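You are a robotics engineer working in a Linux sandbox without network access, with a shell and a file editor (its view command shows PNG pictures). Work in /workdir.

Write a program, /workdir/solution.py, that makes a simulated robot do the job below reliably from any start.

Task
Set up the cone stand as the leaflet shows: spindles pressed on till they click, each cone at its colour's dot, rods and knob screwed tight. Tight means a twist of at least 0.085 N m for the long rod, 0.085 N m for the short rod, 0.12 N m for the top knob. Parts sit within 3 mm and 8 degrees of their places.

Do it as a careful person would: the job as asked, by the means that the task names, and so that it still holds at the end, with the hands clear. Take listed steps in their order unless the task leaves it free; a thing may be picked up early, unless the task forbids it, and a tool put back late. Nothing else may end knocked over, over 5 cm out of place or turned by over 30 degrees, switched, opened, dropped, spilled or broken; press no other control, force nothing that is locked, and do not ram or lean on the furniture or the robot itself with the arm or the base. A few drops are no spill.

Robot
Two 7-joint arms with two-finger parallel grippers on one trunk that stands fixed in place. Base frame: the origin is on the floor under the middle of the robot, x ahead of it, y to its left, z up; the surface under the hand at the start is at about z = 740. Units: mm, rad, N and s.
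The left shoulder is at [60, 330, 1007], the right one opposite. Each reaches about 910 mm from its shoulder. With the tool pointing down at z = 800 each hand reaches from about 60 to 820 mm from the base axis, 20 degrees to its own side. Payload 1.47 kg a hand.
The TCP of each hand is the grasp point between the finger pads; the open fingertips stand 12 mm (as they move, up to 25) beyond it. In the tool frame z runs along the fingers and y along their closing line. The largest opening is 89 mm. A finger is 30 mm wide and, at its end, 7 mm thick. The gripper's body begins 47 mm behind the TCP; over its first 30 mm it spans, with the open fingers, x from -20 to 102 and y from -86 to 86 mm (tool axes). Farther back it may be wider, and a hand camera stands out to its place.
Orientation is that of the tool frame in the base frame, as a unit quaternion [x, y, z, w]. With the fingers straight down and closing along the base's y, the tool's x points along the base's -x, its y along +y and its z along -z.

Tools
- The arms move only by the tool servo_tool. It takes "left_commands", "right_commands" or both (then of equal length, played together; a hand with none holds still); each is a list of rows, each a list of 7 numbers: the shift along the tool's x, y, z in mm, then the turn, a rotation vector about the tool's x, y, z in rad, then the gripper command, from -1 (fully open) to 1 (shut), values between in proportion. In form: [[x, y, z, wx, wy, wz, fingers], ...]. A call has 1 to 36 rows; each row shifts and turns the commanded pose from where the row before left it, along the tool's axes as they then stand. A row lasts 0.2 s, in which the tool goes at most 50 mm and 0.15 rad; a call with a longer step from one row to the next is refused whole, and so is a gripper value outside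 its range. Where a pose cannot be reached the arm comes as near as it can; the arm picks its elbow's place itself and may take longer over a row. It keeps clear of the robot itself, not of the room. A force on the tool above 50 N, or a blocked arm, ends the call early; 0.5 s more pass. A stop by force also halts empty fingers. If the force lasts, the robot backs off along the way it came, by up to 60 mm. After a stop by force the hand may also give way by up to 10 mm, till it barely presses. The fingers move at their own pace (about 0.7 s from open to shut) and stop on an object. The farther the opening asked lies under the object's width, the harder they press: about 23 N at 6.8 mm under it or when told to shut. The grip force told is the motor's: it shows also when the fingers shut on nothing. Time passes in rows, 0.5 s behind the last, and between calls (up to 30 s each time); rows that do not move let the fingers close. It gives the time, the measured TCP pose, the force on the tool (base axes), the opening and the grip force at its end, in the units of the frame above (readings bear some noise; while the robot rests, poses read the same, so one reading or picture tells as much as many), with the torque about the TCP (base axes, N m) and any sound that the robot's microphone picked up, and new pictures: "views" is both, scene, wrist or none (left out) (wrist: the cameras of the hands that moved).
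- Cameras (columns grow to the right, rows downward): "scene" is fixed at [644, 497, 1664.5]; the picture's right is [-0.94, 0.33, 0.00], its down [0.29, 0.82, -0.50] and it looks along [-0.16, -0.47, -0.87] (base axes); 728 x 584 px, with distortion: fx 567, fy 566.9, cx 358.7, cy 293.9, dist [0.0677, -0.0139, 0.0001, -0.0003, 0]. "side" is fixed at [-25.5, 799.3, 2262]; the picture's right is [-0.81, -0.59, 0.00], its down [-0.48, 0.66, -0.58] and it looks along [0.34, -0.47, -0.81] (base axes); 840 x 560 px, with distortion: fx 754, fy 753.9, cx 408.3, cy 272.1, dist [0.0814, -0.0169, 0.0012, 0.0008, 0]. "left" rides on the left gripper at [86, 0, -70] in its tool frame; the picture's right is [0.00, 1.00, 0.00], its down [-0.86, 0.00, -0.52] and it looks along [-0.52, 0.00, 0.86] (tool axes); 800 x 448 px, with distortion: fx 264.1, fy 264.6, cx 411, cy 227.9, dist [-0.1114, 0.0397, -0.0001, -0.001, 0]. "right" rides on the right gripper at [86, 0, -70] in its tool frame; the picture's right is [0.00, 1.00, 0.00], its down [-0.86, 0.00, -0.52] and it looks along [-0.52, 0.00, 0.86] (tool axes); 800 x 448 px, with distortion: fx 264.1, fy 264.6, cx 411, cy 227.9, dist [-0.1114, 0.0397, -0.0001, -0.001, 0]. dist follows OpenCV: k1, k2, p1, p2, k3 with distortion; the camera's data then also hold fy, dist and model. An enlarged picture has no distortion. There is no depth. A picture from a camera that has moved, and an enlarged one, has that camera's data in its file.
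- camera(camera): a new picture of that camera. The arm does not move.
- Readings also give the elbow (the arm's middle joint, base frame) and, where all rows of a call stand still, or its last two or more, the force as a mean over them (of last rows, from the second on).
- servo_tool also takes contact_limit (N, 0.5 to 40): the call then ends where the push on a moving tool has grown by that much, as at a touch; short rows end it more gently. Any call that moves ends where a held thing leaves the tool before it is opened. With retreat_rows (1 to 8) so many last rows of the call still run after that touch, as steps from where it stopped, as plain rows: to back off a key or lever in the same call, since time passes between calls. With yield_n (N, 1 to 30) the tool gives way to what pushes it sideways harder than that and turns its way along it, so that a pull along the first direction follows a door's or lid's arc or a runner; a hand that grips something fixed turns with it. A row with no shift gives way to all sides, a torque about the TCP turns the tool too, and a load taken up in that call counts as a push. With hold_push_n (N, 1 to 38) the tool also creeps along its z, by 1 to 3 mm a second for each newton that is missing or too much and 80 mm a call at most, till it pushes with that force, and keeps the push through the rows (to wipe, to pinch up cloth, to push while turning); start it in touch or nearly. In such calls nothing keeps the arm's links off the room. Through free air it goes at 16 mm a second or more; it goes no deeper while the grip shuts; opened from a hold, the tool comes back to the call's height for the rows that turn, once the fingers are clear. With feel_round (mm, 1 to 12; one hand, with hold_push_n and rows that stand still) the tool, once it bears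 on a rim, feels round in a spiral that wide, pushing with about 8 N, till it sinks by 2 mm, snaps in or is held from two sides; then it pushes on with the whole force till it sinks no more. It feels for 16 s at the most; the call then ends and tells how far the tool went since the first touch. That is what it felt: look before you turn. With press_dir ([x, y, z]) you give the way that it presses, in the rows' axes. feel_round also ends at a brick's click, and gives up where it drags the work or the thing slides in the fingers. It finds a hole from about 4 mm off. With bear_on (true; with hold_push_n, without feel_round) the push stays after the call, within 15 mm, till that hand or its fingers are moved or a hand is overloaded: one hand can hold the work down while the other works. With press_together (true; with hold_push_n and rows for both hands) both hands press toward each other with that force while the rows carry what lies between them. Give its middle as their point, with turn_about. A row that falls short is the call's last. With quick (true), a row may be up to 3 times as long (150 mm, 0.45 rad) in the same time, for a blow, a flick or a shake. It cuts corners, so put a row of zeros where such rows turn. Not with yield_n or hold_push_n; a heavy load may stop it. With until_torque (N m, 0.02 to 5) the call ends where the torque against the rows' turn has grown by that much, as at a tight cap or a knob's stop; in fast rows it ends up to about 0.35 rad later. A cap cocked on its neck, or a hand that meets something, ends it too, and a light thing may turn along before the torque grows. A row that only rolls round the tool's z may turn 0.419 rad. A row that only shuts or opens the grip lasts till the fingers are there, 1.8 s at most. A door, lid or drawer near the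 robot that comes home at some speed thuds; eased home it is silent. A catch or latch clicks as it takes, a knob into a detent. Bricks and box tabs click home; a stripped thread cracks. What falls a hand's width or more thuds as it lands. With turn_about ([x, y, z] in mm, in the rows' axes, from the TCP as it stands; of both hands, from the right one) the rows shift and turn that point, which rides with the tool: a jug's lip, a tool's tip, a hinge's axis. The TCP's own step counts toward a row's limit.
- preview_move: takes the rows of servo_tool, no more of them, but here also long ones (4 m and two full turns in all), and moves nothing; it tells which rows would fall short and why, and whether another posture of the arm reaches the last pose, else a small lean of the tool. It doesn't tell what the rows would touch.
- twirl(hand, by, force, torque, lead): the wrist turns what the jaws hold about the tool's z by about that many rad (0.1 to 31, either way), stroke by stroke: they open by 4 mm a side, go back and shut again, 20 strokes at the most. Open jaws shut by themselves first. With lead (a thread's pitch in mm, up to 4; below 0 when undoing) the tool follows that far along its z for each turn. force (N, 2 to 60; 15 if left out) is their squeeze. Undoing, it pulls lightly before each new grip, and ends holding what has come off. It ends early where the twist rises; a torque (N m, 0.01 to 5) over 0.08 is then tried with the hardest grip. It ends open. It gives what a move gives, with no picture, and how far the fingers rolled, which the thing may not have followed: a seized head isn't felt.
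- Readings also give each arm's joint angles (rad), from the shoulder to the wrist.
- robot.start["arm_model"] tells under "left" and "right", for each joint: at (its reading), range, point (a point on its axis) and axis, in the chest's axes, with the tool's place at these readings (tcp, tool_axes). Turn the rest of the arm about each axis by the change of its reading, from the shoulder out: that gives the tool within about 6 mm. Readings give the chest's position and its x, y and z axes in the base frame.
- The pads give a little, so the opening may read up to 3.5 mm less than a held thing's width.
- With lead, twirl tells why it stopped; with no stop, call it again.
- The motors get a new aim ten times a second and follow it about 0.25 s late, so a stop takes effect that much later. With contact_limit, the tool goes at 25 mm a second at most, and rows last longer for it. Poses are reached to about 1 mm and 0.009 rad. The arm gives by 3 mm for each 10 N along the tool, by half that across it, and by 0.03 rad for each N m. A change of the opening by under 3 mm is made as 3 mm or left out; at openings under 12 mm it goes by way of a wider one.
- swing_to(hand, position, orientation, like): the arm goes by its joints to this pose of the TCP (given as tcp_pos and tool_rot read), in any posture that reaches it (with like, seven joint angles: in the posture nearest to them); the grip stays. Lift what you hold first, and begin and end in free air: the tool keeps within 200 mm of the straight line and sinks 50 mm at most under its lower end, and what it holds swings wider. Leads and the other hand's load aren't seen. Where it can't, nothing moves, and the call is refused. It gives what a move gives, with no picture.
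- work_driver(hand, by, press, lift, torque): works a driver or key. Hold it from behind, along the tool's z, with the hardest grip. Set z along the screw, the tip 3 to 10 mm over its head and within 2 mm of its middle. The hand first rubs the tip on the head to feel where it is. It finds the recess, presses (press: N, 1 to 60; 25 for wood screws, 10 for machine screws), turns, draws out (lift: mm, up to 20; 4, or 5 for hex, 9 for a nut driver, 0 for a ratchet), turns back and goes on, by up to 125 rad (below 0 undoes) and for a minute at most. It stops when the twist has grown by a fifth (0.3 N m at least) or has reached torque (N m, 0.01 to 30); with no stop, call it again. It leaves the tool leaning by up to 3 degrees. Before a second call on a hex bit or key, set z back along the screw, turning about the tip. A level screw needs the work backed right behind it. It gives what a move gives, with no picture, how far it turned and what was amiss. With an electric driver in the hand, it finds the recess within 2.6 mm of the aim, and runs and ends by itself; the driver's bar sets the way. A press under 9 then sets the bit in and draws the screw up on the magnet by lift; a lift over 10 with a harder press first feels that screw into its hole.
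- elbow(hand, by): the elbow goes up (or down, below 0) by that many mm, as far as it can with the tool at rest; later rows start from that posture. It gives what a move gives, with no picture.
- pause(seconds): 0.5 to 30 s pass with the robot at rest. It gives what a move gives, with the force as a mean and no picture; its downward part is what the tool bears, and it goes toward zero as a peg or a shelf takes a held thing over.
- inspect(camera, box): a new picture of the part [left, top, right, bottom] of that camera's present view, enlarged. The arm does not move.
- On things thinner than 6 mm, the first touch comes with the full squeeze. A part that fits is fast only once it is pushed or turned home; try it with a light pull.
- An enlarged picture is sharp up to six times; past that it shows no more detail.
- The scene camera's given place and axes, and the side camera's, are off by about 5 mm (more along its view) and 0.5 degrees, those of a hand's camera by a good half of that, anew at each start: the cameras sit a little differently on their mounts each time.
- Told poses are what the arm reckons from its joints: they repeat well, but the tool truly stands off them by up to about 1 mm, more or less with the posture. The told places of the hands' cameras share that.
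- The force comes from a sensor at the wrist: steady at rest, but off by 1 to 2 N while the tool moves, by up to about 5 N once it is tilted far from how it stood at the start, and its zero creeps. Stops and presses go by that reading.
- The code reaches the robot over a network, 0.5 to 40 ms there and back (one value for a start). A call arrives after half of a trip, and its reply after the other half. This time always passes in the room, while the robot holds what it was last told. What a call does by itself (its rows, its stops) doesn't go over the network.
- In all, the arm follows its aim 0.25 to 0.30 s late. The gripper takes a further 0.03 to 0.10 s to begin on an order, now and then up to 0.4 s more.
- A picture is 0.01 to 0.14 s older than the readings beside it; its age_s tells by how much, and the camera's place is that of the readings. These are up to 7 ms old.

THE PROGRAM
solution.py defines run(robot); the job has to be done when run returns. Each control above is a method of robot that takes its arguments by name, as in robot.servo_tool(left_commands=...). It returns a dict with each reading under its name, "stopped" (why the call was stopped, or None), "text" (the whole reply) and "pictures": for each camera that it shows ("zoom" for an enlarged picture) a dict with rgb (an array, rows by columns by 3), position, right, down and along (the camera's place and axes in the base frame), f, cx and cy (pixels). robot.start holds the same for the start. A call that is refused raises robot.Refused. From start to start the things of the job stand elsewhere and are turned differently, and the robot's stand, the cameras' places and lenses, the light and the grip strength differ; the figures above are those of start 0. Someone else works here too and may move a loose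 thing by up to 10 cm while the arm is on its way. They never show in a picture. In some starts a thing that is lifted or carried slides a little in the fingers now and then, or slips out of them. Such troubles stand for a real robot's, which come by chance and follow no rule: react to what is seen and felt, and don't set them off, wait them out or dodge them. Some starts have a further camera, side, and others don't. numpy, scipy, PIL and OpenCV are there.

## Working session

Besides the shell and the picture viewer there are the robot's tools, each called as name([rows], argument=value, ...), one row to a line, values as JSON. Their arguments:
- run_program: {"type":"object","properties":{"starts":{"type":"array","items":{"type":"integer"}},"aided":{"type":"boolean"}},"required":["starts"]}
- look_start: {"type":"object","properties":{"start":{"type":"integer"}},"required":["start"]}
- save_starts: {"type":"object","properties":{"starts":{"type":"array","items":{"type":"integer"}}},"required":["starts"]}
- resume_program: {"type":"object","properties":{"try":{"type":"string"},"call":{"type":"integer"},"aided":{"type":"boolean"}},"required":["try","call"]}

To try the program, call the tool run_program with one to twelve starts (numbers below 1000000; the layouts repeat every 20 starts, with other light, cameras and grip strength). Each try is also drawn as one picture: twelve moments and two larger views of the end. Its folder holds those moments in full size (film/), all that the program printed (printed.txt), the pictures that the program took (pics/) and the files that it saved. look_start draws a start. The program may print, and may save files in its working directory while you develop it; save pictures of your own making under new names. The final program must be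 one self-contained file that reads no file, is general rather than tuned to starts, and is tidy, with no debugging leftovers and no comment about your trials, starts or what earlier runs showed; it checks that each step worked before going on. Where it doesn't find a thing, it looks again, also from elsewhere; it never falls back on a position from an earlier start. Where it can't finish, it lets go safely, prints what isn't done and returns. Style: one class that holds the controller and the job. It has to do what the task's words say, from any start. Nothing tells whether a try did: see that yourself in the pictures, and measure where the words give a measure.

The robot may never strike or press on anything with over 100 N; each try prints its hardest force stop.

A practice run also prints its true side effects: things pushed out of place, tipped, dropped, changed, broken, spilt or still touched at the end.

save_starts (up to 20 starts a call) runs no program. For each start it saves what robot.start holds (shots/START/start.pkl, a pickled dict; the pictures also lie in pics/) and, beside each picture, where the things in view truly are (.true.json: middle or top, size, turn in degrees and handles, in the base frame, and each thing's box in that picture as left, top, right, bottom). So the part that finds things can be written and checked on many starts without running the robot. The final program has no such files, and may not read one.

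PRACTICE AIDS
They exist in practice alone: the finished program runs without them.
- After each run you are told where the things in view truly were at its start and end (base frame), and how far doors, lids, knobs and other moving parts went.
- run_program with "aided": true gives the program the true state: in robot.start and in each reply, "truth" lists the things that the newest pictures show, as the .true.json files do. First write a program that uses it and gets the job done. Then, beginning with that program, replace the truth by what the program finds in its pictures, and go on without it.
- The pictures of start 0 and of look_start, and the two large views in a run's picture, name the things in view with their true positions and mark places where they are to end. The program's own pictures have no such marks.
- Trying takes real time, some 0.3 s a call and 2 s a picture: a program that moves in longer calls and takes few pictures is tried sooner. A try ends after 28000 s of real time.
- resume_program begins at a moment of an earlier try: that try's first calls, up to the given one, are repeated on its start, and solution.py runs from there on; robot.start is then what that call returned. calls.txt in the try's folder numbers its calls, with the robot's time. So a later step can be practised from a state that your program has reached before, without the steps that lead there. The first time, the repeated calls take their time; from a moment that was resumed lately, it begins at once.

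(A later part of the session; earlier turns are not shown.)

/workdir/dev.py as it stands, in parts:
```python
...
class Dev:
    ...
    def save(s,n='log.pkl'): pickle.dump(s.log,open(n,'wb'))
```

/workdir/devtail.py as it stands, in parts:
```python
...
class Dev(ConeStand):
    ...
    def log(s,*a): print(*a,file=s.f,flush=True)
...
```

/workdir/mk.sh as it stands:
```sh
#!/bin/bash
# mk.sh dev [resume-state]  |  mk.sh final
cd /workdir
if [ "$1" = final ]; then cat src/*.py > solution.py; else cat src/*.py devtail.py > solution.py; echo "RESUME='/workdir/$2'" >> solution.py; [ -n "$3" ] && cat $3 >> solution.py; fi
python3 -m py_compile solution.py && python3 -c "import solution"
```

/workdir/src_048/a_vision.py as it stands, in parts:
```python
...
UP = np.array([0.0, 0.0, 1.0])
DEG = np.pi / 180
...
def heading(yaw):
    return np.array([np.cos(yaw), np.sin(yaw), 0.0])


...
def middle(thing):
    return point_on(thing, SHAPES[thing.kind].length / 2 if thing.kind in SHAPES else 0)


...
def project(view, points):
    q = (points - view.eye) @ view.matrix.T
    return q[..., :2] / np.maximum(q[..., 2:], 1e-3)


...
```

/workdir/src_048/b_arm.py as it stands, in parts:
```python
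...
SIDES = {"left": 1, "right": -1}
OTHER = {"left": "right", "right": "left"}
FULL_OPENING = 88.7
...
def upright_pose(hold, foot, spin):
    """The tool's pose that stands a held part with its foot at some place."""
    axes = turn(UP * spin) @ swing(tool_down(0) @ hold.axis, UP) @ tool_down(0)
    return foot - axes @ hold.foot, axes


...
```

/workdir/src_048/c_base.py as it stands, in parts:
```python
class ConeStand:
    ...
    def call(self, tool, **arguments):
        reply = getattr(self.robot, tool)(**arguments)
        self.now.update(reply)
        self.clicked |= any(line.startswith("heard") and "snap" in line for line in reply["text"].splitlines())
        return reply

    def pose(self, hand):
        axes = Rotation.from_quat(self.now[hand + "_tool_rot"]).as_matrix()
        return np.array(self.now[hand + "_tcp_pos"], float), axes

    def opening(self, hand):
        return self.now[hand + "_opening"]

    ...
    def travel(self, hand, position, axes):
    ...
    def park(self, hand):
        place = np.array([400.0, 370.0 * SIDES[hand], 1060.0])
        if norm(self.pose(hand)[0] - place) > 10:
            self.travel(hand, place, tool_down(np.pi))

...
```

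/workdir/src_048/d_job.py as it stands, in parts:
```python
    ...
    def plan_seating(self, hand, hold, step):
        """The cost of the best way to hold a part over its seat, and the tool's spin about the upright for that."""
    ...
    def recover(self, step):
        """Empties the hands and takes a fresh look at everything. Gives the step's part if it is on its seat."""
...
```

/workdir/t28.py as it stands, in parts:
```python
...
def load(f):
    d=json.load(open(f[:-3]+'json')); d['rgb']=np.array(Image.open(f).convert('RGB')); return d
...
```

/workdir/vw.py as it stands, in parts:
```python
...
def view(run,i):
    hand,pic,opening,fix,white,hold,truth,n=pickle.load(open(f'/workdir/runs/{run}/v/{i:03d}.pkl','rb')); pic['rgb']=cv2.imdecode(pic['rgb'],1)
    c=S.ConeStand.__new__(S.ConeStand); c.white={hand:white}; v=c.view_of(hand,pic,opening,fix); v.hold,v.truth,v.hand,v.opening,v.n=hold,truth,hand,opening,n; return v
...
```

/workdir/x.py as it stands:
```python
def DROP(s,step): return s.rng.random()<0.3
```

View /workdir/pics/a.png

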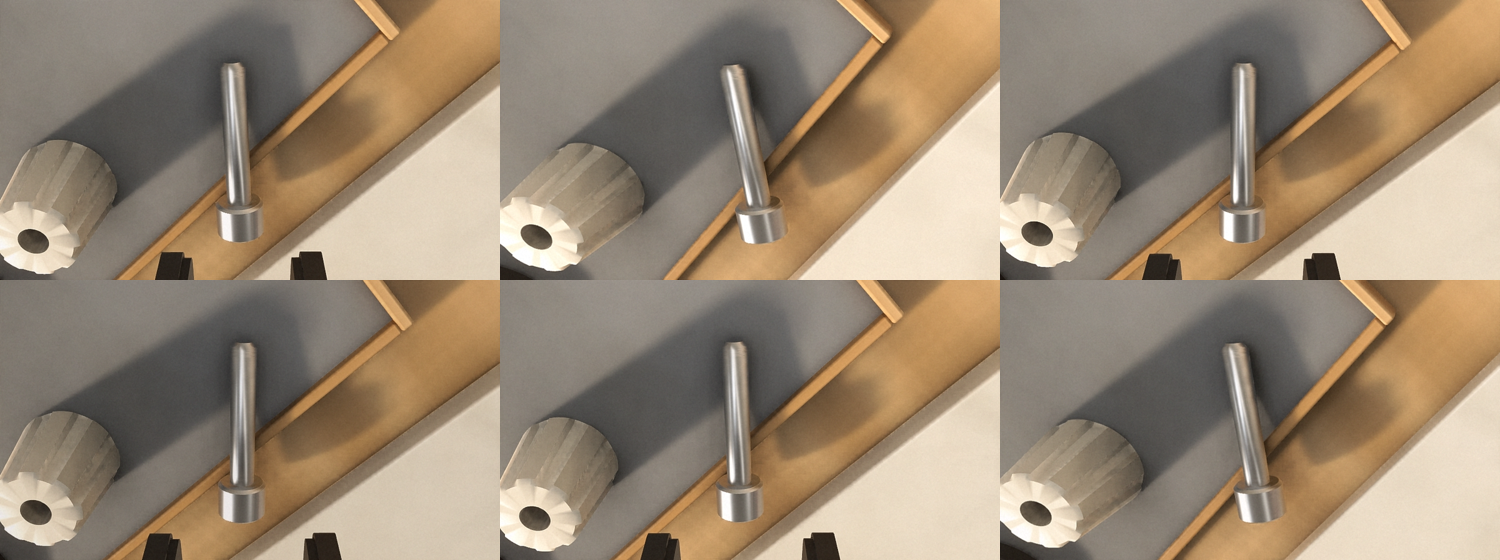

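```bash
cd /workdir && cat > x6.py <<'EOF'

class Forced(Exception): pass
_ss=Dev.sight_seat
def ss(s,hand,step):
    if step.kind=='knob' and s.__dict__.setdefault('drops',0)<7:
        s.drops+=1
        c=s.world.plate.foot; way=heading(SIDES[hand]*90*DEG)
        spot=c+s.rng.uniform(170,220)*way+UP*195
        cost,spin=s.plan_seating(hand,s.holds[hand],step)
        p,A=upright_pose(s.holds[hand],spot,spin)
        s.park(OTHER[hand]); s.travel(hand,p,A)
        d=A.T@(-way*22); o=1-2*(s.opening(hand)+6)/FULL_OPENING; w=s.rng.normal(0,0.05,3).clip(-.08,.08)
        s.call('servo_tool',views='none',**{hand+'_commands':[[*map(float,d),*map(float,w),s.jaws[hand] if i<1 else o] for i in range(4)]})
        s.aim[hand]=s.pose(hand); s.holds[hand]=None; s.jaws[hand]=o
        s.log('  DROP at',spot-30*way-c); s.dropat=spot-30*way
        raise Forced
    return _ss(s,hand,step)
Dev.sight_seat=ss
_fit=Dev.fit
def fit(s,step,resting):
    while True:
        try: return _fit(s,step,resting)
        except Forced:
            resting=s.recover(step)
            k=[t for t in s.world.loose if t.kind=='knob']
            s.log('  LANDED',[(middle(t)-s.dropat)[:2] for t in k],[round(float(t.axis[2]),1) for t in k])
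            if not k: raise Stop
Dev.fit=fit
EOF
./mk.sh dev "" x6.py
```

```text
(no output)
```

run_program(starts=[11,12,6,9])

```text
start 11: the program ran to its end; ended at 7377 s after 5682 calls; force stops 0; side effects: none; picture: runs/050_start11/film.png
truly, at the start (base frame, mm): cone stand base middle [507.0, -35.0, 752.0], turned -90.0 degrees; cone pad middle [355.0, 362.0, 750.0], turned -90.0 degrees; cone holder middle [440.0, 350.0, 763.0], turned -5.0 degrees; yellow thread cone middle [477.0, -359.0, 793.0], turned -95.0 degrees; cone pad middle [355.0, 284.0, 750.0], turned -90.0 degrees; cone holder middle [589.0, 303.0, 757.0], turned -172.0 degrees; red thread cone middle [599.0, -192.0, 787.0], turned 64.0 degrees; cone pad middle [355.0, 206.0, 750.0], turned -90.0 degrees; cone holder middle [465.0, 214.0, 763.0], turned 174.0 degrees; green thread cone middle [471.0, -437.0, 793.0], turned -95.0 degrees; cone pad middle [355.0, 128.0, 750.0], turned -90.0 degrees; cone holder middle [435.0, 128.0, 763.0], turned -90.0 degrees; blue thread cone middle [483.0, -282.0, 793.0], turned -95.0 degrees; thread guide ring middle [330.0, -379.0, 755.0], turned -95.0 degrees; cone spindle middle [505.0, 362.0, 775.0], turned -90.0 degrees; cone spindle middle [497.0, 255.0, 752.0], turned -36.0 degrees
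truly, at the end (base frame, mm): cone stand base middle [507.0, -35.0, 752.0], turned -90.0 degrees; cone pad middle [457.0, 14.0, 758.0], turned 140.0 degrees; cone holder middle [458.0, 14.0, 783.0], turned -45.0 degrees; yellow thread cone middle [458.0, 12.0, 810.0], turned -104.0 degrees; cone pad middle [556.0, 13.0, 758.0], turned -120.0 degrees; cone holder middle [555.0, -84.0, 783.0], turned 152.0 degrees; red thread cone middle [459.0, -83.0, 810.0], turned 63.0 degrees; cone pad middle [555.0, -84.0, 758.0], turned -60.0 degrees; cone holder middle [458.0, -84.0, 783.0], turned 154.0 degrees; green thread cone middle [556.0, 13.0, 810.0], turned 175.0 degrees; cone pad middle [458.0, -84.0, 758.0], turned -150.0 degrees; cone holder middle [556.0, 14.0, 783.0], turned -109.0 degrees; blue thread cone middle [555.0, -84.0, 810.0], turned -5.0 degrees; thread guide ring middle [507.0, -35.0, 920.0], turned -90.0 degrees; cone spindle middle [555.0, -84.0, 783.0], turned -130.0 degrees; cone spindle middle [457.0, -84.0, 783.0], turned 114.0 degrees
Trouble: the knob is out of reach.
Trouble: the knob is out of reach.
Trouble: the knob is out of reach.
Trouble: the knob is out of reach.
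Trouble: the knob is out of reach.
Trouble: the knob is out of reach.
Trouble: the knob is out of reach.
Trouble: the knob is out of reach.
Trouble: the knob is out of reach.
Trouble: the knob is out of reach.
Trouble: the knob is out of reach.
Trouble: the knob is out of reach.
Trouble: the knob is out of reach.
Trouble: the knob is out of reach.
Trouble: the knob is out of reach.
Trouble: the knob is out of reach.
Trouble: the knob is out of reach.
Trouble: the knob is out of reach.
Trouble: the knob is out of reach.
Trouble: the knob is out of reach.
Trouble: the knob is out of reach.
Trouble: the knob is out of reach.
Trouble: the knob is out of reach.
Trouble: the knob is out of reach.
Trouble: the knob is out of reach.
Not done: knob.
calls 5682 views 1000 real 4475

start 12: the program ran to its end; ended at 3013 s after 2424 calls; force stops 0; side effects: none; picture: runs/050_start12/film.png
truly, at the start (base frame, mm): cone stand base middle [659.0, -87.0, 752.0], turned -93.0 degrees; cone pad middle [494.0, 309.0, 750.0], turned -88.0 degrees; cone holder middle [574.0, 312.0, 763.0], turned -88.0 degrees; yellow thread cone middle [797.0, -404.0, 787.0], turned 168.0 degrees; cone pad middle [497.0, 231.0, 750.0], turned -88.0 degrees; cone holder middle [743.0, 264.0, 757.0], turned 70.0 degrees; red thread cone middle [629.0, -251.0, 793.0], turned 36.0 degrees; cone pad middle [499.0, 153.0, 750.0], turned -88.0 degrees; cone holder middle [568.0, 264.0, 763.0], turned 95.0 degrees; green thread cone middle [656.0, -497.0, 793.0], turned -92.0 degrees; cone pad middle [501.0, 75.0, 750.0], turned -88.0 degrees; cone holder middle [604.0, 88.0, 763.0], turned 46.0 degrees; blue thread cone middle [728.0, -313.0, 787.0], turned 133.0 degrees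; thread guide ring middle [513.0, -445.0, 755.0], turned -92.0 degrees; cone spindle middle [644.0, 314.0, 775.0], turned -88.0 degrees; cone spindle middle [741.0, 178.0, 746.0], turned -19.0 degrees
truly, at the end (base frame, mm): cone stand base middle [659.0, -86.0, 752.0], turned -93.0 degrees; cone pad middle [612.0, -34.0, 758.0], turned -107.0 degrees; cone holder middle [612.0, -35.0, 783.0], turned -111.0 degrees; yellow thread cone middle [612.0, -35.0, 810.0], turned -162.0 degrees; cone pad middle [710.0, -40.0, 758.0], turned -68.0 degrees; cone holder middle [710.0, -39.0, 783.0], turned 47.0 degrees; red thread cone middle [607.0, -132.0, 810.0], turned 36.0 degrees; cone pad middle [705.0, -137.0, 758.0], turned -68.0 degrees; cone holder middle [608.0, -133.0, 783.0], turned -5.0 degrees; green thread cone middle [710.0, -39.0, 810.0], turned -172.0 degrees; cone pad middle [608.0, -132.0, 758.0], turned -158.0 degrees; cone holder middle [706.0, -138.0, 783.0], turned 27.0 degrees; blue thread cone middle [705.0, -138.0, 810.0], turned -127.0 degrees; thread guide ring middle [659.0, -86.0, 920.0], turned -92.0 degrees; cone spindle middle [710.0, -40.0, 783.0], turned -102.0 degrees; cone spindle middle [705.0, -138.0, 783.0], turned 97.0 degrees
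Trouble: the pad isn't where it was.
Trouble: the knob slipped out of the fingers.
Trouble: the knob slipped out of the fingers.
Trouble: the fingers missed the knob.
Trouble: the knob slipped out of the fingers.
Trouble: the fingers missed the knob.
Trouble: the knob slipped out of the fingers.
Trouble: the fingers missed the knob.
Not done: knob.
calls 2424 views 396 real 1639

start 6: the program ran to its end; ended at 3257 s after 2678 calls; force stops 0; side effects: none; picture: runs/050_start6/film.png
truly, at the start (base frame, mm): cone stand base middle [606.0, -35.0, 752.0], turned -87.0 degrees; cone pad middle [455.0, 362.0, 750.0], turned -90.0 degrees; cone holder middle [535.0, 362.0, 763.0], turned -90.0 degrees; yellow thread cone middle [700.0, -362.0, 787.0], turned -101.0 degrees; cone pad middle [455.0, 284.0, 750.0], turned -90.0 degrees; cone holder middle [534.0, 261.0, 763.0], turned 42.0 degrees; red thread cone middle [601.0, -199.0, 793.0], turned -89.0 degrees; cone pad middle [455.0, 206.0, 750.0], turned -90.0 degrees; cone holder middle [535.0, 206.0, 763.0], turned -90.0 degrees; green thread cone middle [606.0, -432.0, 793.0], turned -89.0 degrees; cone pad middle [455.0, 128.0, 750.0], turned -90.0 degrees; cone holder middle [535.0, 128.0, 763.0], turned -90.0 degrees; blue thread cone middle [697.0, -273.0, 787.0], turned -51.0 degrees; thread guide ring middle [447.0, -397.0, 755.0], turned -39.0 degrees; cone spindle middle [574.0, 370.0, 752.0], turned 30.0 degrees; cone spindle middle [590.0, 309.0, 752.0], turned -84.0 degrees
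truly, at the end (base frame, mm): cone stand base middle [606.0, -35.0, 752.0], turned -87.0 degrees; cone pad middle [554.0, 11.0, 758.0], turned 162.0 degrees; cone holder middle [652.0, 16.0, 783.0], turned -120.0 degrees; yellow thread cone middle [555.0, 12.0, 810.0], turned -111.0 degrees; cone pad middle [653.0, 16.0, 758.0], turned -120.0 degrees; cone holder middle [555.0, 11.0, 783.0], turned 22.0 degrees; red thread cone middle [561.0, -88.0, 810.0], turned -109.0 degrees; cone pad middle [658.0, -81.0, 758.0], turned -70.0 degrees; cone holder middle [560.0, -87.0, 783.0], turned -70.0 degrees; green thread cone middle [652.0, 16.0, 810.0], turned -148.0 degrees; cone pad middle [560.0, -87.0, 758.0], turned -150.0 degrees; cone holder middle [658.0, -82.0, 783.0], turned -110.0 degrees; blue thread cone middle [658.0, -81.0, 810.0], turned 19.0 degrees; thread guide ring middle [607.0, -35.0, 920.0], turned 33.0 degrees; cone spindle middle [555.0, 11.0, 783.0], turned 134.0 degrees; cone spindle middle [658.0, -81.0, 783.0], turned 96.0 degrees
Trouble: the fingers missed the knob.
Trouble: the fingers missed the knob.
Trouble: the fingers missed the knob.
Trouble: the knob slipped out of the fingers.
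Trouble: the fingers missed the knob.
Trouble: the knob slipped out of the fingers.
Trouble: the knob slipped out of the fingers.
Not done: knob.
calls 2678 views 430 real 1796

start 9: the program ran to its end; ended at 1499 s after 1161 calls; force stops 0; side effects: none; picture: runs/050_start9/film.png
truly, at the start (base frame, mm): cone stand base middle [507.0, 15.0, 752.0], turned -90.0 degrees; cone pad middle [355.0, 412.0, 750.0], turned -90.0 degrees; cone holder middle [435.0, 412.0, 763.0], turned -90.0 degrees; yellow thread cone middle [493.0, -311.0, 793.0], turned -85.0 degrees; cone pad middle [355.0, 334.0, 750.0], turned -90.0 degrees; cone holder middle [435.0, 334.0, 763.0], turned -90.0 degrees; red thread cone middle [598.0, -136.0, 787.0], turned -106.0 degrees; cone pad middle [355.0, 256.0, 750.0], turned -90.0 degrees; cone holder middle [602.0, 270.0, 757.0], turned -106.0 degrees; green thread cone middle [500.0, -388.0, 793.0], turned -85.0 degrees; cone pad middle [355.0, 178.0, 750.0], turned -90.0 degrees; cone holder middle [449.0, 218.0, 763.0], turned -141.0 degrees; blue thread cone middle [485.0, -233.0, 793.0], turned -85.0 degrees; thread guide ring middle [351.0, -355.0, 755.0], turned -85.0 degrees; cone spindle middle [495.0, 419.0, 752.0], turned 104.0 degrees; cone spindle middle [485.0, 372.0, 752.0], turned 157.0 degrees
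truly, at the end (base frame, mm): cone stand base middle [507.0, 15.0, 752.0], turned -90.0 degrees; cone pad middle [458.0, 64.0, 758.0], turned 69.0 degrees; cone holder middle [457.0, -34.0, 783.0], turned -141.0 degrees; yellow thread cone middle [458.0, 62.0, 810.0], turned -93.0 degrees; cone pad middle [556.0, 63.0, 758.0], turned -120.0 degrees; cone holder middle [458.0, 63.0, 783.0], turned -122.0 degrees; red thread cone middle [458.0, -34.0, 810.0], turned -115.0 degrees; cone pad middle [556.0, -34.0, 758.0], turned -130.0 degrees; cone holder middle [556.0, 64.0, 783.0], turned -146.0 degrees; green thread cone middle [556.0, 63.0, 810.0], turned -175.0 degrees; cone pad middle [458.0, -34.0, 758.0], turned -140.0 degrees; cone holder middle [556.0, -34.0, 783.0], turned -165.0 degrees; blue thread cone middle [556.0, -34.0, 810.0], turned 5.0 degrees; thread guide ring middle [508.0, 15.0, 920.0], turned -89.0 degrees; cone spindle middle [458.0, 64.0, 783.0], turned 141.0 degrees; cone spindle middle [458.0, -34.0, 783.0], turned 117.0 degrees
calls 1161 views 153 real 917
```

```bash
cd /workdir; for r in 11 12 6 9; do echo "== $r"; awk '/===== .* knob/{f=1} f' runs/050_start$r/log.txt | grep -E "plan |MISHAP|DROP|LANDED|put_down|set_aside|    knob" | sed -E "s/'//g; s/floor: //; s/, narrow: 0.0//" | cut -c1-170 | head -38; done
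```

```text
== 11
  plan right right [ 353.9 -253.4  745.4] [-0.0, 0.0, 1.0] cost 0.9 {spin: 3.32, lean: 0.0} lean 0 
  DROP at [   0.  -181.5  195. ]
    knob  [ 670.8 -139.   749.8] [-0.63, 0.72, 0.3] 0.72 
  LANDED [array([158.5,  84.5])] [0.3]
  plan right left [ 670.8 -139.   749.8] [-0.63, 0.72, 0.3] cost inf {} lean 0 CRAMPED
  set_aside ring  [506.5 -35.5 911.1]
  put_down
  plan right left [ 670.8 -139.   749.8] [-0.63, 0.72, 0.3] cost inf {} lean 0 CRAMPED
!!!!! MISHAP 1103 the knob is out of reach
    knob  [ 670.7 -139.   749.7] [-0.63, 0.72, 0.3] 0.73 
  plan right right [426.2 204.5 745.9] [0.0, -0.0, 1.0] cost 0.0 {spin: 4.19, lean: 0.0} lean 0 
  plan right left [ 670.7 -139.   749.7] [-0.63, 0.72, 0.3] cost inf {} lean 0 CRAMPED
  set_aside ring  [506.4 -35.4 911.1]
  put_down
  plan right left [ 670.7 -139.   749.7] [-0.63, 0.72, 0.3] cost inf {} lean 0 CRAMPED
!!!!! MISHAP 1287 the knob is out of reach
    knob  [ 670.9 -138.9  749.6] [-0.63, 0.72, 0.3] 0.73 
  plan right right [426.5 204.5 746. ] [0.0, -0.0, 1.0] cost 0.0 {spin: 4.19, lean: 0.0} lean 0 
  plan right left [ 670.9 -138.9  749.6] [-0.63, 0.72, 0.3] cost inf {} lean 0 CRAMPED
  set_aside ring  [506.6 -35.4 911.1]
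  put_down
  plan right left [ 670.9 -138.9  749.6] [-0.63, 0.72, 0.3] cost inf {} lean 0 CRAMPED
!!!!! MISHAP 1471 the knob is out of reach
    knob  [ 670.8 -139.   749.8] [-0.63, 0.72, 0.3] 0.72 
  plan right right [426.5 204.6 746. ] [0.0, -0.0, 1.0] cost 0.0 {spin: 4.19, lean: 0.0} lean 0 
  plan right left [ 670.8 -139.   749.8] [-0.63, 0.72, 0.3] cost inf {} lean 0 CRAMPED
  set_aside ring  [506.3 -35.4 911.1]
  put_down
  plan right left [ 670.8 -139.   749.8] [-0.63, 0.72, 0.3] cost inf {} lean 0 CRAMPED
!!!!! MISHAP 1655 the knob is out of reach
    knob  [ 671.  -138.9  749.6] [-0.63, 0.71, 0.3] 0.73 
  plan right right [426.1 204.6 745.9] [0.0, -0.0, 1.0] cost 0.0 {spin: 4.19, lean: 0.0} lean 0 
  plan right left [ 671.  -138.9  749.6] [-0.63, 0.71, 0.3] cost inf {} lean 0 CRAMPED
  set_aside ring  [506.4 -35.4 911.1]
  put_down
  plan right left [ 671.  -138.9  749.6] [-0.63, 0.71, 0.3] cost inf {} lean 0 CRAMPED
!!!!! MISHAP 1839 the knob is out of reach
    knob  [ 670.9 -139.1  749.6] [-0.63, 0.72, 0.3] 0.75 
== 12
  plan right right [ 518.  -322.5  746.3] [0.0, 0.0, 1.0] cost 0.0 {spin: 3.14, lean: 0.0} lean 0 
  DROP at [   0. -169.  195.]
    knob  [ 662.3 -252.3  746.2] [0.0, 0.0, 1.0] 0.74 
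  LANDED [array([3.8, 2.4])] [1.0]
  plan right right [ 662.3 -252.3  746.2] [0.0, 0.0, 1.0] cost 2.0 {spin: 1.57, lean: 0.0} lean 0 
  DROP at [   0.  -176.6  195. ]
    knob  [ 687.3 -249.5  764.4] [0.0, -0.0, -1.0] 0.72 
  LANDED [array([29.1, 12.7])] [-1.0]
  plan right left [ 687.3 -249.5  764.4] [0.0, -0.0, -1.0] cost 41.0 {spin: 3.32, lean: 0.0} lean 0 
!!!!! MISHAP 1473 the knob slipped out of the fingers
    knob  [ 687.4 -249.   764.3] [0.0, -0.0, -1.0] 0.69 
  plan right left [ 687.4 -249.   764.3] [0.0, -0.0, -1.0] cost 41.0 {spin: 3.32, lean: 0.0} lean 0 
!!!!! MISHAP 1631 the knob slipped out of the fingers
    knob  [ 687.4 -248.5  764.2] [0.0, -0.0, -1.0] 0.70 
  plan right left [ 687.4 -248.5  764.2] [0.0, -0.0, -1.0] cost 41.0 {spin: 3.32, lean: 0.0} lean 0 
!!!!! MISHAP 1788 the fingers missed the knob
    knob  [ 687.1 -248.9  764.2] [0.0, -0.0, -1.0] 0.71 
  plan right left [ 687.1 -248.9  764.2] [0.0, -0.0, -1.0] cost 41.0 {spin: 3.32, lean: 0.0} lean 0 
!!!!! MISHAP 1945 the knob slipped out of the fingers
    knob  [ 687.3 -248.4  764.3] [0.0, -0.0, -1.0] 0.70 
  plan right left [ 687.3 -248.4  764.3] [0.0, -0.0, -1.0] cost 41.0 {spin: 3.32, lean: 0.0} lean 0 
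!!!!! MISHAP 2103 the fingers missed the knob
    knob  [ 687.4 -248.1  764.3] [0.0, -0.0, -1.0] 0.70 
  plan right left [ 687.4 -248.1  764.3] [0.0, -0.0, -1.0] cost 41.0 {spin: 3.32, lean: 0.0} lean 0 
!!!!! MISHAP 2260 the knob slipped out of the fingers
    knob  [ 687.2 -247.3  764.3] [0.0, -0.0, -1.0] 0.70 
  plan right left [ 687.2 -247.3  764.3] [0.0, -0.0, -1.0] cost 41.0 {spin: 3.32, lean: 0.0} lean 0 
!!!!! MISHAP 2420 the fingers missed the knob
== 6
  plan right right [ 456.7 -266.5  746.1] [0.0, 0.0, 1.0] cost 0.4 {spin: 3.32, lean: 0.0} lean 0 
  DROP at [   0.  -144.9  195. ]
    knob  [ 621.9 -164.   748.7] [-0.05, -0.26, 0.96] 0.68 6.0
  LANDED [array([15.4, 14.1])] [1.0]
  plan right right [ 621.9 -164.   748.7] [-0.05, -0.26, 0.96] cost 14.6 {spin: 1.4, lean: -0.26} lean 0 
  put_down
  plan right right [446.    4.  739.9] [0.0, -0.0, 1.0] cost 0.0 {spin: 3.84, lean: 0.0} lean 0 
  DROP at [   0.  -154.8  195. ]
    knob  [428.6 -96.2 740.3] [-0.0, 0.0, 1.0] 0.87 
  LANDED [array([-177.7,   94. ])] [1.0]
  plan left left [428.6 -96.2 740.3] [-0.0, 0.0, 1.0] cost 0.2 {spin: 2.27, lean: 0.0} lean 0 
  DROP at [  0.  165.1 195. ]
    knob  [598.3 148.7 763.9] [0.0, 0.0, -1.0] 0.82 
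  LANDED [array([-8. , 18.8])] [-1.0]
  plan left right [598.3 148.7 763.9] [0.0, 0.0, -1.0] cost 1.0 {spin: 2.79, lean: 0.0} lean 0 
!!!!! MISHAP 1502 the fingers missed the knob
    knob  [598.2 148.3 764. ] [0.0, 0.0, -1.0] 0.83 
  plan left right [598.2 148.3 764. ] [0.0, 0.0, -1.0] cost 1.0 {spin: 2.79, lean: 0.0} lean 0 
!!!!! MISHAP 1666 the fingers missed the knob
    knob  [598.3 148.  764. ] [0.0, 0.0, -1.0] 0.84 
  plan left right [598.3 148.  764. ] [0.0, 0.0, -1.0] cost 1.0 {spin: 2.79, lean: 0.0} lean 0 
!!!!! MISHAP 1831 the fingers missed the knob
    knob  [598.2 148.  764. ] [0.0, 0.0, -1.0] 0.82 
  plan left right [598.2 148.  764. ] [0.0, 0.0, -1.0] cost 1.0 {spin: 2.79, lean: 0.0} lean 0 
!!!!! MISHAP 1996 the knob slipped out of the fingers
    knob  [575.6 139.3 764.1] [0.0, 0.0, -1.0] 0.81 
  plan left right [575.6 139.3 764.1] [0.0, 0.0, -1.0] cost 1.0 {spin: 2.79, lean: 0.0} lean 0 
!!!!! MISHAP 2160 the fingers missed the knob
    knob  [575.2 138.5 764.1] [0.0, 0.0, -1.0] 0.81 
  plan left right [575.2 138.5 764.1] [0.0, 0.0, -1.0] cost 1.0 {spin: 2.79, lean: 0.0} lean 0 
  DROP at [   0.  -144.4  195. ]
    knob  [ 783.6 -471.6  757.9] [0.0, -0.0, -1.0] 0.85 
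  LANDED [array([ 177.2, -291.9])] [-1.0]
  plan right left [ 783.6 -471.6  757.9] [0.0, -0.0, -1.0] cost 2.8 {spin: 2.97, lean: -0.26} lean 0 
!!!!! MISHAP 2514 the knob slipped out of the fingers
    knob  [ 787.9 -470.2  758. ] [0.0, -0.0, -1.0] 0.86 
  plan right left [ 787.9 -470.2  758. ] [0.0, -0.0, -1.0] cost 2.8 {spin: 2.97, lean: -0.26} lean 0 
!!!!! MISHAP 2672 the knob slipped out of the fingers
== 9
  plan left left [ 301.6 -219.8  745.7] [0.0, 0.0, 1.0] cost 0.0 {spin: 1.92, lean: 0.0} lean 0 
  DROP at [  0.  157.3 195. ]
  LANDED [] []
```

```bash
cd /workdir && sed -n 14,62p src/a_vision.py; sed -n 185,232p src/b_arm.py; W=150 ./lg 050_start6 1488 1503;  W=150 ./lg 050_start6 2506 2515; W=150 ./lg 050_start12 1464 1474
```

```text
from scipy.optimize import least_squares
from scipy.spatial.transform import Rotation

UP = np.array([0.0, 0.0, 1.0])
DEG = np.pi / 180
THIRD = 2 * np.pi / 3
WHOLE = (-np.inf, np.inf)
PLUMB, STANDING = np.cos(6 * DEG), np.cos(37 * DEG)

# ---------------------------------------------------------------- the kit

PLATE_HALF, PLATE_THICK = 90.0, 14.0
STUD_OFFSET, DOT_OFFSET, DOT_RADIUS = 49.2, 77.2, 7.8
CORNERS = np.array([[1.0, 1, 0], [-1, 1, 0], [-1, -1, 0], [1, -1, 0]])
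COLOURS = ("green", "yellow", "red", "blue")
TRAY_FLOOR, TRAY_RIM, RIM_WIDTH = 6.0, 10.5, 4.0
TRAY_HALVES = ((115.5, 153.5), (135.5, 153.5))
RING_RADIUS, RING_WIRE = 68.4, 1.6
EASEL_SLOPE, EASEL_HEIGHT = 2.1, 320.0

# Profiles as (radius, height, edge that shows from every side), from the foot's axis round to the top's.
PROFILES = {
    "stud": [(9, 0, 0), (3, 0, 1), (3, 6.9, 0), (1.9, 8, 1), (0, 8, 0)],
    "centre stud": [(9, 0, 0), (3, 0, 1), (3, 8.9, 0), (1.9, 10, 1), (0, 10, 0)],
    "spindle": [(3.1, 8, 0), (3.1, 0.8, 1), (3.9, 0, 0), (7.3, 0, 0), (8, 0.7, 1), (8, 11.3, 1), (7.3, 12, 0),
                (4, 12, 0), (4, 56.5, 0), (2.7, 58, 1), (0, 58, 0)],
    "pad": [(8.7, 4, 0), (8.7, 0, 0), (25.2, 0, 0), (26, 0.8, 0), (26, 8.2, 0), (25.2, 9, 0), (8.9, 9, 1), (8.7, 4, 0)],
    "holder": [(4.4, 20, 0), (4.4, 0, 1), (16.7, 0, 0), (12.7, 34, 0), (4.4, 34, 1), (4.4, 20, 0)],
    "long rod": [(3, 8, 0), (3, 0, 1), (8.4, 0, 0), (9, 0.6, 0), (9, 94.5, 1), (8.5, 95, 0), (3, 95, 0),
                 (3, 103.8, 0), (1.9, 105, 0), (0, 105, 0)],
    "short rod": [(3, 8, 0), (3, 0, 0), (8.4, 0, 0), (9, 0.6, 0), (9, 62.2, 0), (8.5, 62.8, 0), (3, 62.8, 1),
                  (3, 87.8, 0), (1.9, 89, 1), (0, 89, 0)],
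    "cone": [(20, 20, 0), (23, 0, 1), (25, 0, 0), (25, 3, 0), (24.6, 4.6, 1), (17, 85.7, 0), (10.5, 85.7, 1),
             (9.3, 94, 0), (7.9, 94, 1), (7.9, 80, 0)],
    "ring": [(3.4, 9, 0), (3.4, 0, 1), (10.4, 0, 0), (11, 0.6, 0), (11, 17.4, 1), (10.4, 18, 0),
             (4.2, 18, 1), (3.4, 17, 0)],
    "knob": [(3, 5, 0), (3, 0, 1), (9.5, 0, 0), (9.5, 6.2, 0), (14, 6.2, 0), (14, 15.8, 0), (12.1, 18, 1), (0, 18, 0)],
}
# The slopes (degrees) of a lying part's axis.
LYING_SLOPES = {"spindle": (-4,), "pad": (0,), "holder": (-7,), "long rod": (0,), "short rod": (0,), "cone": (-5,),
                "knob": (0, 20)}
# How light a part may look, as a share of the plate's white.
LIGHTNESS = {"spindle": (0.15, 1.5), "pad": (0, 0.45), "holder": (0.4, 2), "long rod": (0.15, 1.5),
             "short rod": (0, 0.4), "ring": (0.3, 2), "knob": (0, 0.4)}
# The rating from which a part counts as surely found. The parts that are easiest to tell are looked for first.
SURE = {"cone": 0.7, "ring": 0.7, "pad": 0.7, "holder": 0.66, "short rod": 0.66, "knob": 0.68, "long rod": 0.58,
        "spindle": 0.55}


# ---------------------------------------------------------------- grasps

# tips: how far above its foot the fingertips hold a part from its top end; width: the part's width there;
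# room: the opening that clears it; cover: how much of its foot end the fingers may hide to pass it to the other hand.
GRIPS = {
    "spindle": Record(tips=32, width=8, room=24, cover=19),
    "pad": Record(tips=1.5, width=50, room=66, cover=0),
    "holder": Record(tips=16, width=29.5, room=46, cover=12),
    "long rod": Record(tips=70, width=18, room=36, cover=55),
    "short rod": Record(tips=38, width=18, room=36, cover=33),
    "cone": Record(tips=60, width=38.5, room=58, cover=42),
    "ring": Record(tips=6, width=22, room=40, cover=0),
    "knob": Record(tips=2.5, width=28, room=46, cover=6),
}
SQUAT = ("pad", "ring", "knob")
SPINS = np.arange(0, 360, 10) * DEG


def grasp(tip, axes, width, room, covered):
    """A grasp, given by where the middle of the fingertips' edge comes to be once they shut.

    `covered` is how far from its foot the fingers hide the part; infinite if the other hand can't take it over.
    """
    return Record(position=tip - axes[:, 2] * tip_length(width), axes=axes, width=width, room=room, covered=covered)


def top_grasp(thing, spin, lean, tips=0.0, narrow=0):
    """From the part's top end, as it is fitted; the fingers may lean in their own plane for reach."""
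    grip = GRIPS[thing.kind]
    axes = frame_about(thing.axis) @ tool_down(spin, lean)
    aside = 7.0 if lean and grip.tips < 8 else 0.0
    height = max(tips, grip.tips, 1.5 + (FINGER_HALF - aside) * abs(np.sin(lean)))
    tip = point_on(thing, height) - axes[:, 0] * aside * np.sign(lean)
    return grasp(tip, axes, grip.width, grip.room - narrow, np.inf)


def foot_grasp(thing, spin, lean, narrow=0):
    """From the foot end of a part that stands upside down."""
    cover, width = GRIPS[thing.kind].cover, 2 * radius_at(thing.kind, 1.0)
    axes = frame_about(-thing.axis) @ tool_down(spin, lean)
    return grasp(point_on(thing, cover), axes, width, width + 18 - narrow, cover)


def leaves_top_free(kind, cover, pitch):
    """Whether a grasp across a part leaves enough of its top end for the other hand."""
    return kind not in SQUAT and abs(pitch) < 0.3 and cover <= max(GRIPS[kind].cover, GRIPS[kind].tips - 3)


1488 swing r [400.4,-369.7,1060.1] F [0.9,0.1,0.2] Tz 0.03 o 33.3 j [-0.1,-0.5,-0.0,2.2,-0.0,1.4,-0.1] t 1911
1490 servo l [400.4,370.0,1060.1] F [0.2,0.3,0.4] Tz -0.01 o 36.6 j -0.115 t 1913
1491 swing l [465.9,296.5,982.1] F [-0.1,0.2,0.4] Tz -0.01 o 36.6 j [0.1,-0.2,0.0,2.2,0.0,1.1,-0.1] t 1915
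1492 swing l [532.2,221.9,904.0] F [-0.2,0.2,0.3] Tz -0.01 o 36.6 j [0.2,0.1,0.1,2.1,-0.0,0.9,-0.0] t 1916
1493 swing l [598.8,148.8,826.2] F [0.1,0.4,0.4] Tz -0.01 o 36.6 j [0.3,0.5,0.0,1.8,0.0,0.9,-0.0] t 1917
  settle knob [216] play 0.0 d [-0.  -0.1  0. ] axis [0.0,0.0,-1.0] score 0.81 
1496 servo l [598.3,149.0,826.8] F [-0.1,0.3,0.4] Tz -0.01 o 36.6 j -0.024 t 1919
1497 servo l [597.6,148.3,826.7] F [-0.1,0.4,0.5] Tz -0.01 o 36.6 j -0.014 t 1920
1498 servo l [598.6,148.6,826.7] F [0.0,0.5,0.7] Tz -0.01 o 36.6 j -0.026 t 1921
1499 servo l [598.7,148.3,782.3] F [0.3,0.3,0.7] Tz -0.01 o 36.6 j -0.024 t 1924 cont=5
1500 servo l [598.7,148.2,782.5] F [0.2,0.2,1.1] Tz -0.01 o 23.3 j -0.024 t 1925
1501 servo l [598.6,148.3,782.4] F [0.2,0.3,0.5] Tz -0.01 o 37.4 j -0.024 t 1926
1502 servo l [599.4,148.1,824.8] F [0.0,0.3,0.6] Tz -0.01 o 37.4 j -0.024 t 1927
!!!!! MISHAP 1502 the fingers missed the knob
===== recover 1502
1503 swing l [599.8,147.8,910.0] F [-0.1,0.6,0.7] Tz -0.01 o 37.4 j [0.3,0.4,0.0,1.7,-0.0,1.0,-0.0] t 1928
2506 servo r [749.4,-525.6,843.3] F [0.6,0.7,0.2] Tz 0.0 o 36.6 j -0.122 t 3064
2508 servo r [765.8,-469.8,819.6] F [0.5,0.5,0.2] Tz 0.01 o 36.6 j -0.021 t 3065
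  settle knob [399,400] play 6.0 d [0.2 0.1 0.6] axis [-0.0,0.01,-1.0] score 0.74 
2509 servo r [766.0,-468.2,819.4] F [0.7,0.8,0.2] Tz -0.02 o 36.6 j -0.021 t 3066
2510 servo r [766.5,-469.7,820.3] F [0.6,0.8,0.2] Tz 0.0 o 36.6 j -0.04 t 3068
2511 servo r [767.2,-469.2,819.2] F [0.6,0.6,0.0] Tz 0.0 o 36.6 j -0.028 t 3068
2512 servo r [777.2,-470.5,776.2] F [0.7,0.6,0.4] Tz 0.01 o 36.6 j -0.03 t 3071 cont=5
2513 servo r [778.2,-470.6,777.6] F [1.1,0.5,2.1] Tz 0.0 o 21.5 j -0.03 t 3072
2514 servo r [778.7,-471.0,784.8] F [0.5,0.9,0.0] Tz 0.0 o 0.0 j -0.03 t 3074 cont=6 STOP 3 (right hand): the held thing le
!!!!! MISHAP 2514 the knob slipped out of the fingers
===== recover 2514
2515 swing r [778.1,-471.5,889.6] F [0.2,1.1,0.4] Tz -0.01 o 0.0 j [-0.2,0.8,0.0,1.1,0.0,0.9,-0.0] t 3075
1465 servo r [713.0,-485.5,967.6] F [0.4,0.7,1.1] Tz -0.06 o 37.2 j -0.12 t 1907
1466 swing r [699.9,-367.2,897.0] F [0.6,0.1,1.0] Tz 0.0 o 37.2 j [-0.0,0.4,-0.0,1.9,-0.2,0.5,0.0] t 1908
1467 swing r [686.9,-250.8,826.5] F [0.5,0.4,0.7] Tz 0.03 o 37.2 j [0.1,0.7,0.0,1.5,-0.0,1.0,-0.0] t 1910
  settle knob [216] play 0.0 d [-0.6  0.1  0. ] axis [0.0,-0.0,-1.0] score 0.79 
1470 servo r [686.9,-249.3,826.4] F [0.8,0.2,0.5] Tz 0.04 o 37.2 j -0.042 t 1912
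1471 servo r [687.5,-248.0,784.0] F [0.6,0.2,0.6] Tz 0.03 o 37.2 j -0.04 t 1916 cont=5
1472 servo r [687.5,-247.9,784.1] F [0.7,0.3,1.0] Tz 0.02 o 21.1 j -0.04 t 1917
1473 servo r [688.9,-247.4,794.2] F [0.5,1.0,0.5] Tz 0.02 o 0.0 j -0.038 t 1918 cont=6 STOP 3 (right hand): the held thing le
!!!!! MISHAP 1473 the knob slipped out of the fingers
===== recover 1473
1474 swing r [689.5,-247.7,894.3] F [0.4,0.6,0.9] Tz 0.03 o 0.0 j [0.1,0.6,0.0,1.4,-0.0,1.1,-0.0] t 1919
```

```bash
cd /workdir && cat vw.py | head -30; grep -n "def gripper_boxes" -B12 -A22 src/b_arm.py; grep "settle knob" runs/050_start6/log.txt | head -8
```

```text
"""vw.py run id... : logged views with their fits"""
import lib,viz,sys,pickle,os,cv2,numpy as np
S=lib.load()
def view(run,i):
    hand,pic,opening,fix,white,hold,truth,n=pickle.load(open(f'/workdir/runs/{run}/v/{i:03d}.pkl','rb')); pic['rgb']=cv2.imdecode(pic['rgb'],1)
    c=S.ConeStand.__new__(S.ConeStand); c.white={hand:white}; v=c.view_of(hand,pic,opening,fix); v.hold,v.truth,v.hand,v.opening,v.n=hold,truth,hand,opening,n; return v
def fit(run,i):
    for j in (i,i+1):
        f=f'/workdir/runs/{run}/v/fit{j:03d}.pkl'
        if os.path.exists(f):
            r=pickle.load(open(f,'rb'))
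            if i in r[0]: return r
if __name__=='__main__':
    ims=[]
    for a in sys.argv[1:]:
        if not a.isdigit(): run=a; continue
        v=view(run,int(a)); r=fit(run,int(a)); T=([r[2]] if r else [])+([S.carried(v.hold,v.position,v.axes)] if v.hold else [])
        ims.append(viz.draw(S,v,T,label=a))
    viz.sheet(ims,2 if len(ims)<5 else 3,'pics/a.png',1 if len(ims)<3 else .8 if len(ims)<5 else .62)
65-        crank = unit(forearm - (forearm @ z) * z)
66-    twist = np.arctan2(z[1] * out[0] - z[0] * out[1], z @ (np.sin(lower) * out - np.cos(lower) * UP))
67-    roll = roll_of(hand, position, axes) - np.arctan2(crank @ frame[:, 1], crank @ frame[:, 0])
68-    return np.array([-side * bearing(out), np.pi / 2 - upper, 0, upper - lower,
69-                     -side * twist, np.arccos(forearm @ z), -side * roll])
70-
71-
72-def wrist_locks(joints):
73-    """Whether a posture is at or past the straight wrist, where the arm has to flip."""
74-    return joints[5] < 0.22 or abs(joints[4]) > 2.2
75-
76-
77:def gripper_boxes(opening):
78-    """The gripper as boxes (low corner, high corner) in the tool frame."""
79-    tip, half = tip_length(opening), opening / 2
80-    boxes = [((-20, -38, -80), (20, 38, -47)), ((-38, -42, -250), (38, 42, -80)), ((-62, -26, -135), (-30, 26, -80))]
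81-    for width, inner, outer, low, high in FINGER_SECTIONS:
82-        boxes += [((-width, half + inner, tip - high), (width, half + outer, tip - low)),
83-                  ((-width, -half - outer, tip - high), (width, -half - inner, tip - low))]
84-    return np.array(boxes + [((30, -8, -135), (72, 8, -78)), ((70, -16, -100), (106, 16, -53))], float)
85-
86-
87-def box_corners(boxes):
88-    picks = np.array(np.meshgrid([0, 1], [0, 1], [0, 1])).reshape(3, -1).T
89-    return boxes[:, picks, np.arange(3)]
90-
91-
92-def hand_surface(position, axes, opening):
93-    """Points all over a gripper."""
94-    shares = np.array(list(product(np.linspace(0, 1, 4), np.linspace(0, 1, 4), np.linspace(0, 1, 7))))
95-    points = [low + shares * (high - low) for low, high in gripper_boxes(opening)]
96-    return position + np.vstack(points) @ axes.T
97-
98-
99-def clearance(position, axes, opening, hold, cloud):
  settle knob [124] play 0.0 d [-0.1 -0.3 -0. ] axis [-0.0, 0.0, 1.0] score 0.81 
  settle knob [126, 127] play 1.5 d [ 1.7 -3.3  2.2] axis [-0.12, 0.16, 0.98] score 0.20 
  settle knob [154, 155] play 6.0 d [-0.9  0.1  0.8] axis [-0.0, -0.29, 0.96] score 0.67 
  settle knob [156] play 0.0 d [-0.3 -0.3 -0. ] axis [0.0, -0.0, 1.0] score 0.80 
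  settle knob [158, 159] play 1.5 d [ 0.5 -1.1  0.4] axis [-0.04, 0.09, 0.99] score 0.22 
  settle knob [186] play 0.0 d [-0.4  0.4  0. ] axis [-0.0, 0.0, 1.0] score 0.87 
  settle knob [188, 189] play 1.5 d [ 2.1 -0.4 -1.2] axis [-0.1, 0.05, 0.99] score 0.21 
  settle knob [216] play 0.0 d [-0.  -0.1  0. ] axis [0.0, 0.0, -1.0] score 0.81 
```

```bash
cd /workdir && grep -n "FINGER_SECTIONS =" -B3 -A12 src/b_arm.py; for r in 6 11 12 9; do grep -E "settle knob" runs/050_start$r/log.txt | cut -c1-110| awk -v r=$r '{print r, $0}' | grep -E "\[[0-9]+,[ 0-9]+\] play 6" | head -3; done; python3 - <<'EOF'
import vw,cv2,numpy as np
from PIL import Image
ids=[('050_start6',216),('050_start6',399),('050_start6',400),('050_start6',154),('050_start6',155),('050_start6',156)]
im=Image.new('RGB',(1500,560))
for i,(r,k) in enumerate(ids):
    a=vw.view(r,k).picture['rgb']; a=(255*(a/255.)**0.6).astype('uint8')
    im.paste(Image.fromarray(a).resize((500,280)),(i%3*500,i//3*280))
im.save('pics/a.png')
EOF
```

```text
7-FULL_OPENING = 88.7
8-FINGER_HALF = 15.0
9-# A finger from its tip back: half its width, its inner and outer face, and the section's start and end.
10:FINGER_SECTIONS = ((15, 0, 7, 0, 16), (15, 0, 13, 16, 36), (13, 3, 22, 36, 48), (13, 0, 36, 48, 72))
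11-CRAMPED = 20  # the cost of a pose that all but touches something
12-CAMERA_PLACE = np.array([86.5, 0, -69.7])
13-CAMERA_AXES = np.array([[0, 1, 0], [-0.8549, 0, -0.5188], [-0.5188, 0, 0.8549]])
14-SIGHT = np.array([-np.sin(16 * DEG), 0, np.cos(16 * DEG)])
15-UPPER_ARM, FOREARM, WRIST_LENGTH, WRIST_OFFSET = 297.7, 351.1, 247.0, 76.0
16-UPPER_ARM_CRANK, FOREARM_CRANK = 10.2 * DEG, 12.7 * DEG
17-
18-
19-def shoulder(hand):
20-    return np.array([60.0, 330.0 * SIDES[hand], 1007.0])
21-
22-
6   settle knob [154, 155] play 6.0 d [-0.9  0.1  0.8] axis [-0.0, -0.29, 0.96] score 0.67 
6   settle knob [399, 400] play 6.0 d [0.2 0.1 0.6] axis [-0.0, 0.01, -1.0] score 0.74 
```

View /workdir/pics/a.png

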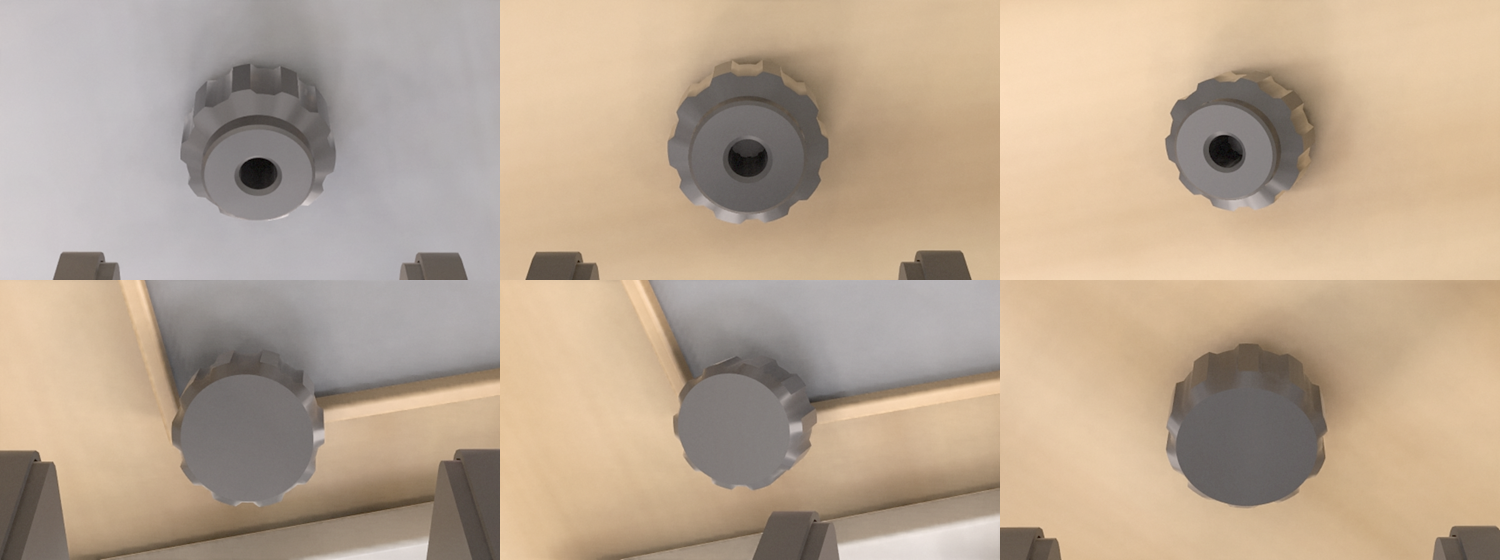

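```bash
cd /workdir && cat > t31.py <<'EOF'
import vw,cv2,numpy as np,sys,pickle,glob
from PIL import Image
S=vw.S
run='050_start11'; st=sorted(glob.glob(f'runs/{run}/st/*.pkl'),key=lambda f:int(f.split('/')[-1][:-4]))
d=pickle.load(open([f for f in st if f.endswith('/1103.pkl')][0],'rb')); w=d['world']; print(d['views'],[cv2.approxPolyDP(x,8,True)[:,0].tolist() for x in w.walls])
p=np.array([670.8,-139,749.8]); c=[]
for i in range(d['views']-34,d['views']+1):
    v=vw.view(run,i); q=S.project(v,p[None])[0]; H,W=v.picture['rgb'].shape[:2]
    if 40<q[0]<W-40 and 40<q[1]<H-40:
        a=v.picture['rgb'][int(q[1])-40:int(q[1])+40,int(q[0])-40:int(q[0])+40]; c.append((255*(a/255.)**0.6).astype('uint8')); last=v
im=Image.new('RGB',(1600,200+450))
for i,a in enumerate(c[:8]): im.paste(Image.fromarray(a).resize((200,200),Image.BICUBIC),(i*200,0))
im.paste(Image.open(sorted(glob.glob('runs/050_start9/film/*'))[-1]).resize((560,450)),(0,200))
print(sorted(glob.glob('runs/050_start9/film/*'))[-3:])
im.paste(Image.open('runs/050_start9/film.png').crop((0,600,1280,1000)).resize((1040,325)),(560,200))
im.save('pics/a.png')
EOF
python3 t31.py
```

```text
151 [[[660.4861450195312, 206.47813415527344], [682.4861450195312, -209.52186584472656], [868.4861450195312, -201.52186584472656], [926.4861450195312, -143.52186584472656], [926.4861450195312, 100.47814178466797], [846.4861450195312, 216.47813415527344]], [[458.48614501953125, -685.5218505859375], [458.48614501953125, -737.5218505859375], [582.4861450195312, -795.5218505859375], [926.4861450195312, -795.5218505859375], [926.4861450195312, -685.5218505859375]]]
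['runs/050_start9/film/09_1031s.png', 'runs/050_start9/film/10_1272s.png', 'runs/050_start9/film/11_1499s.png']
```

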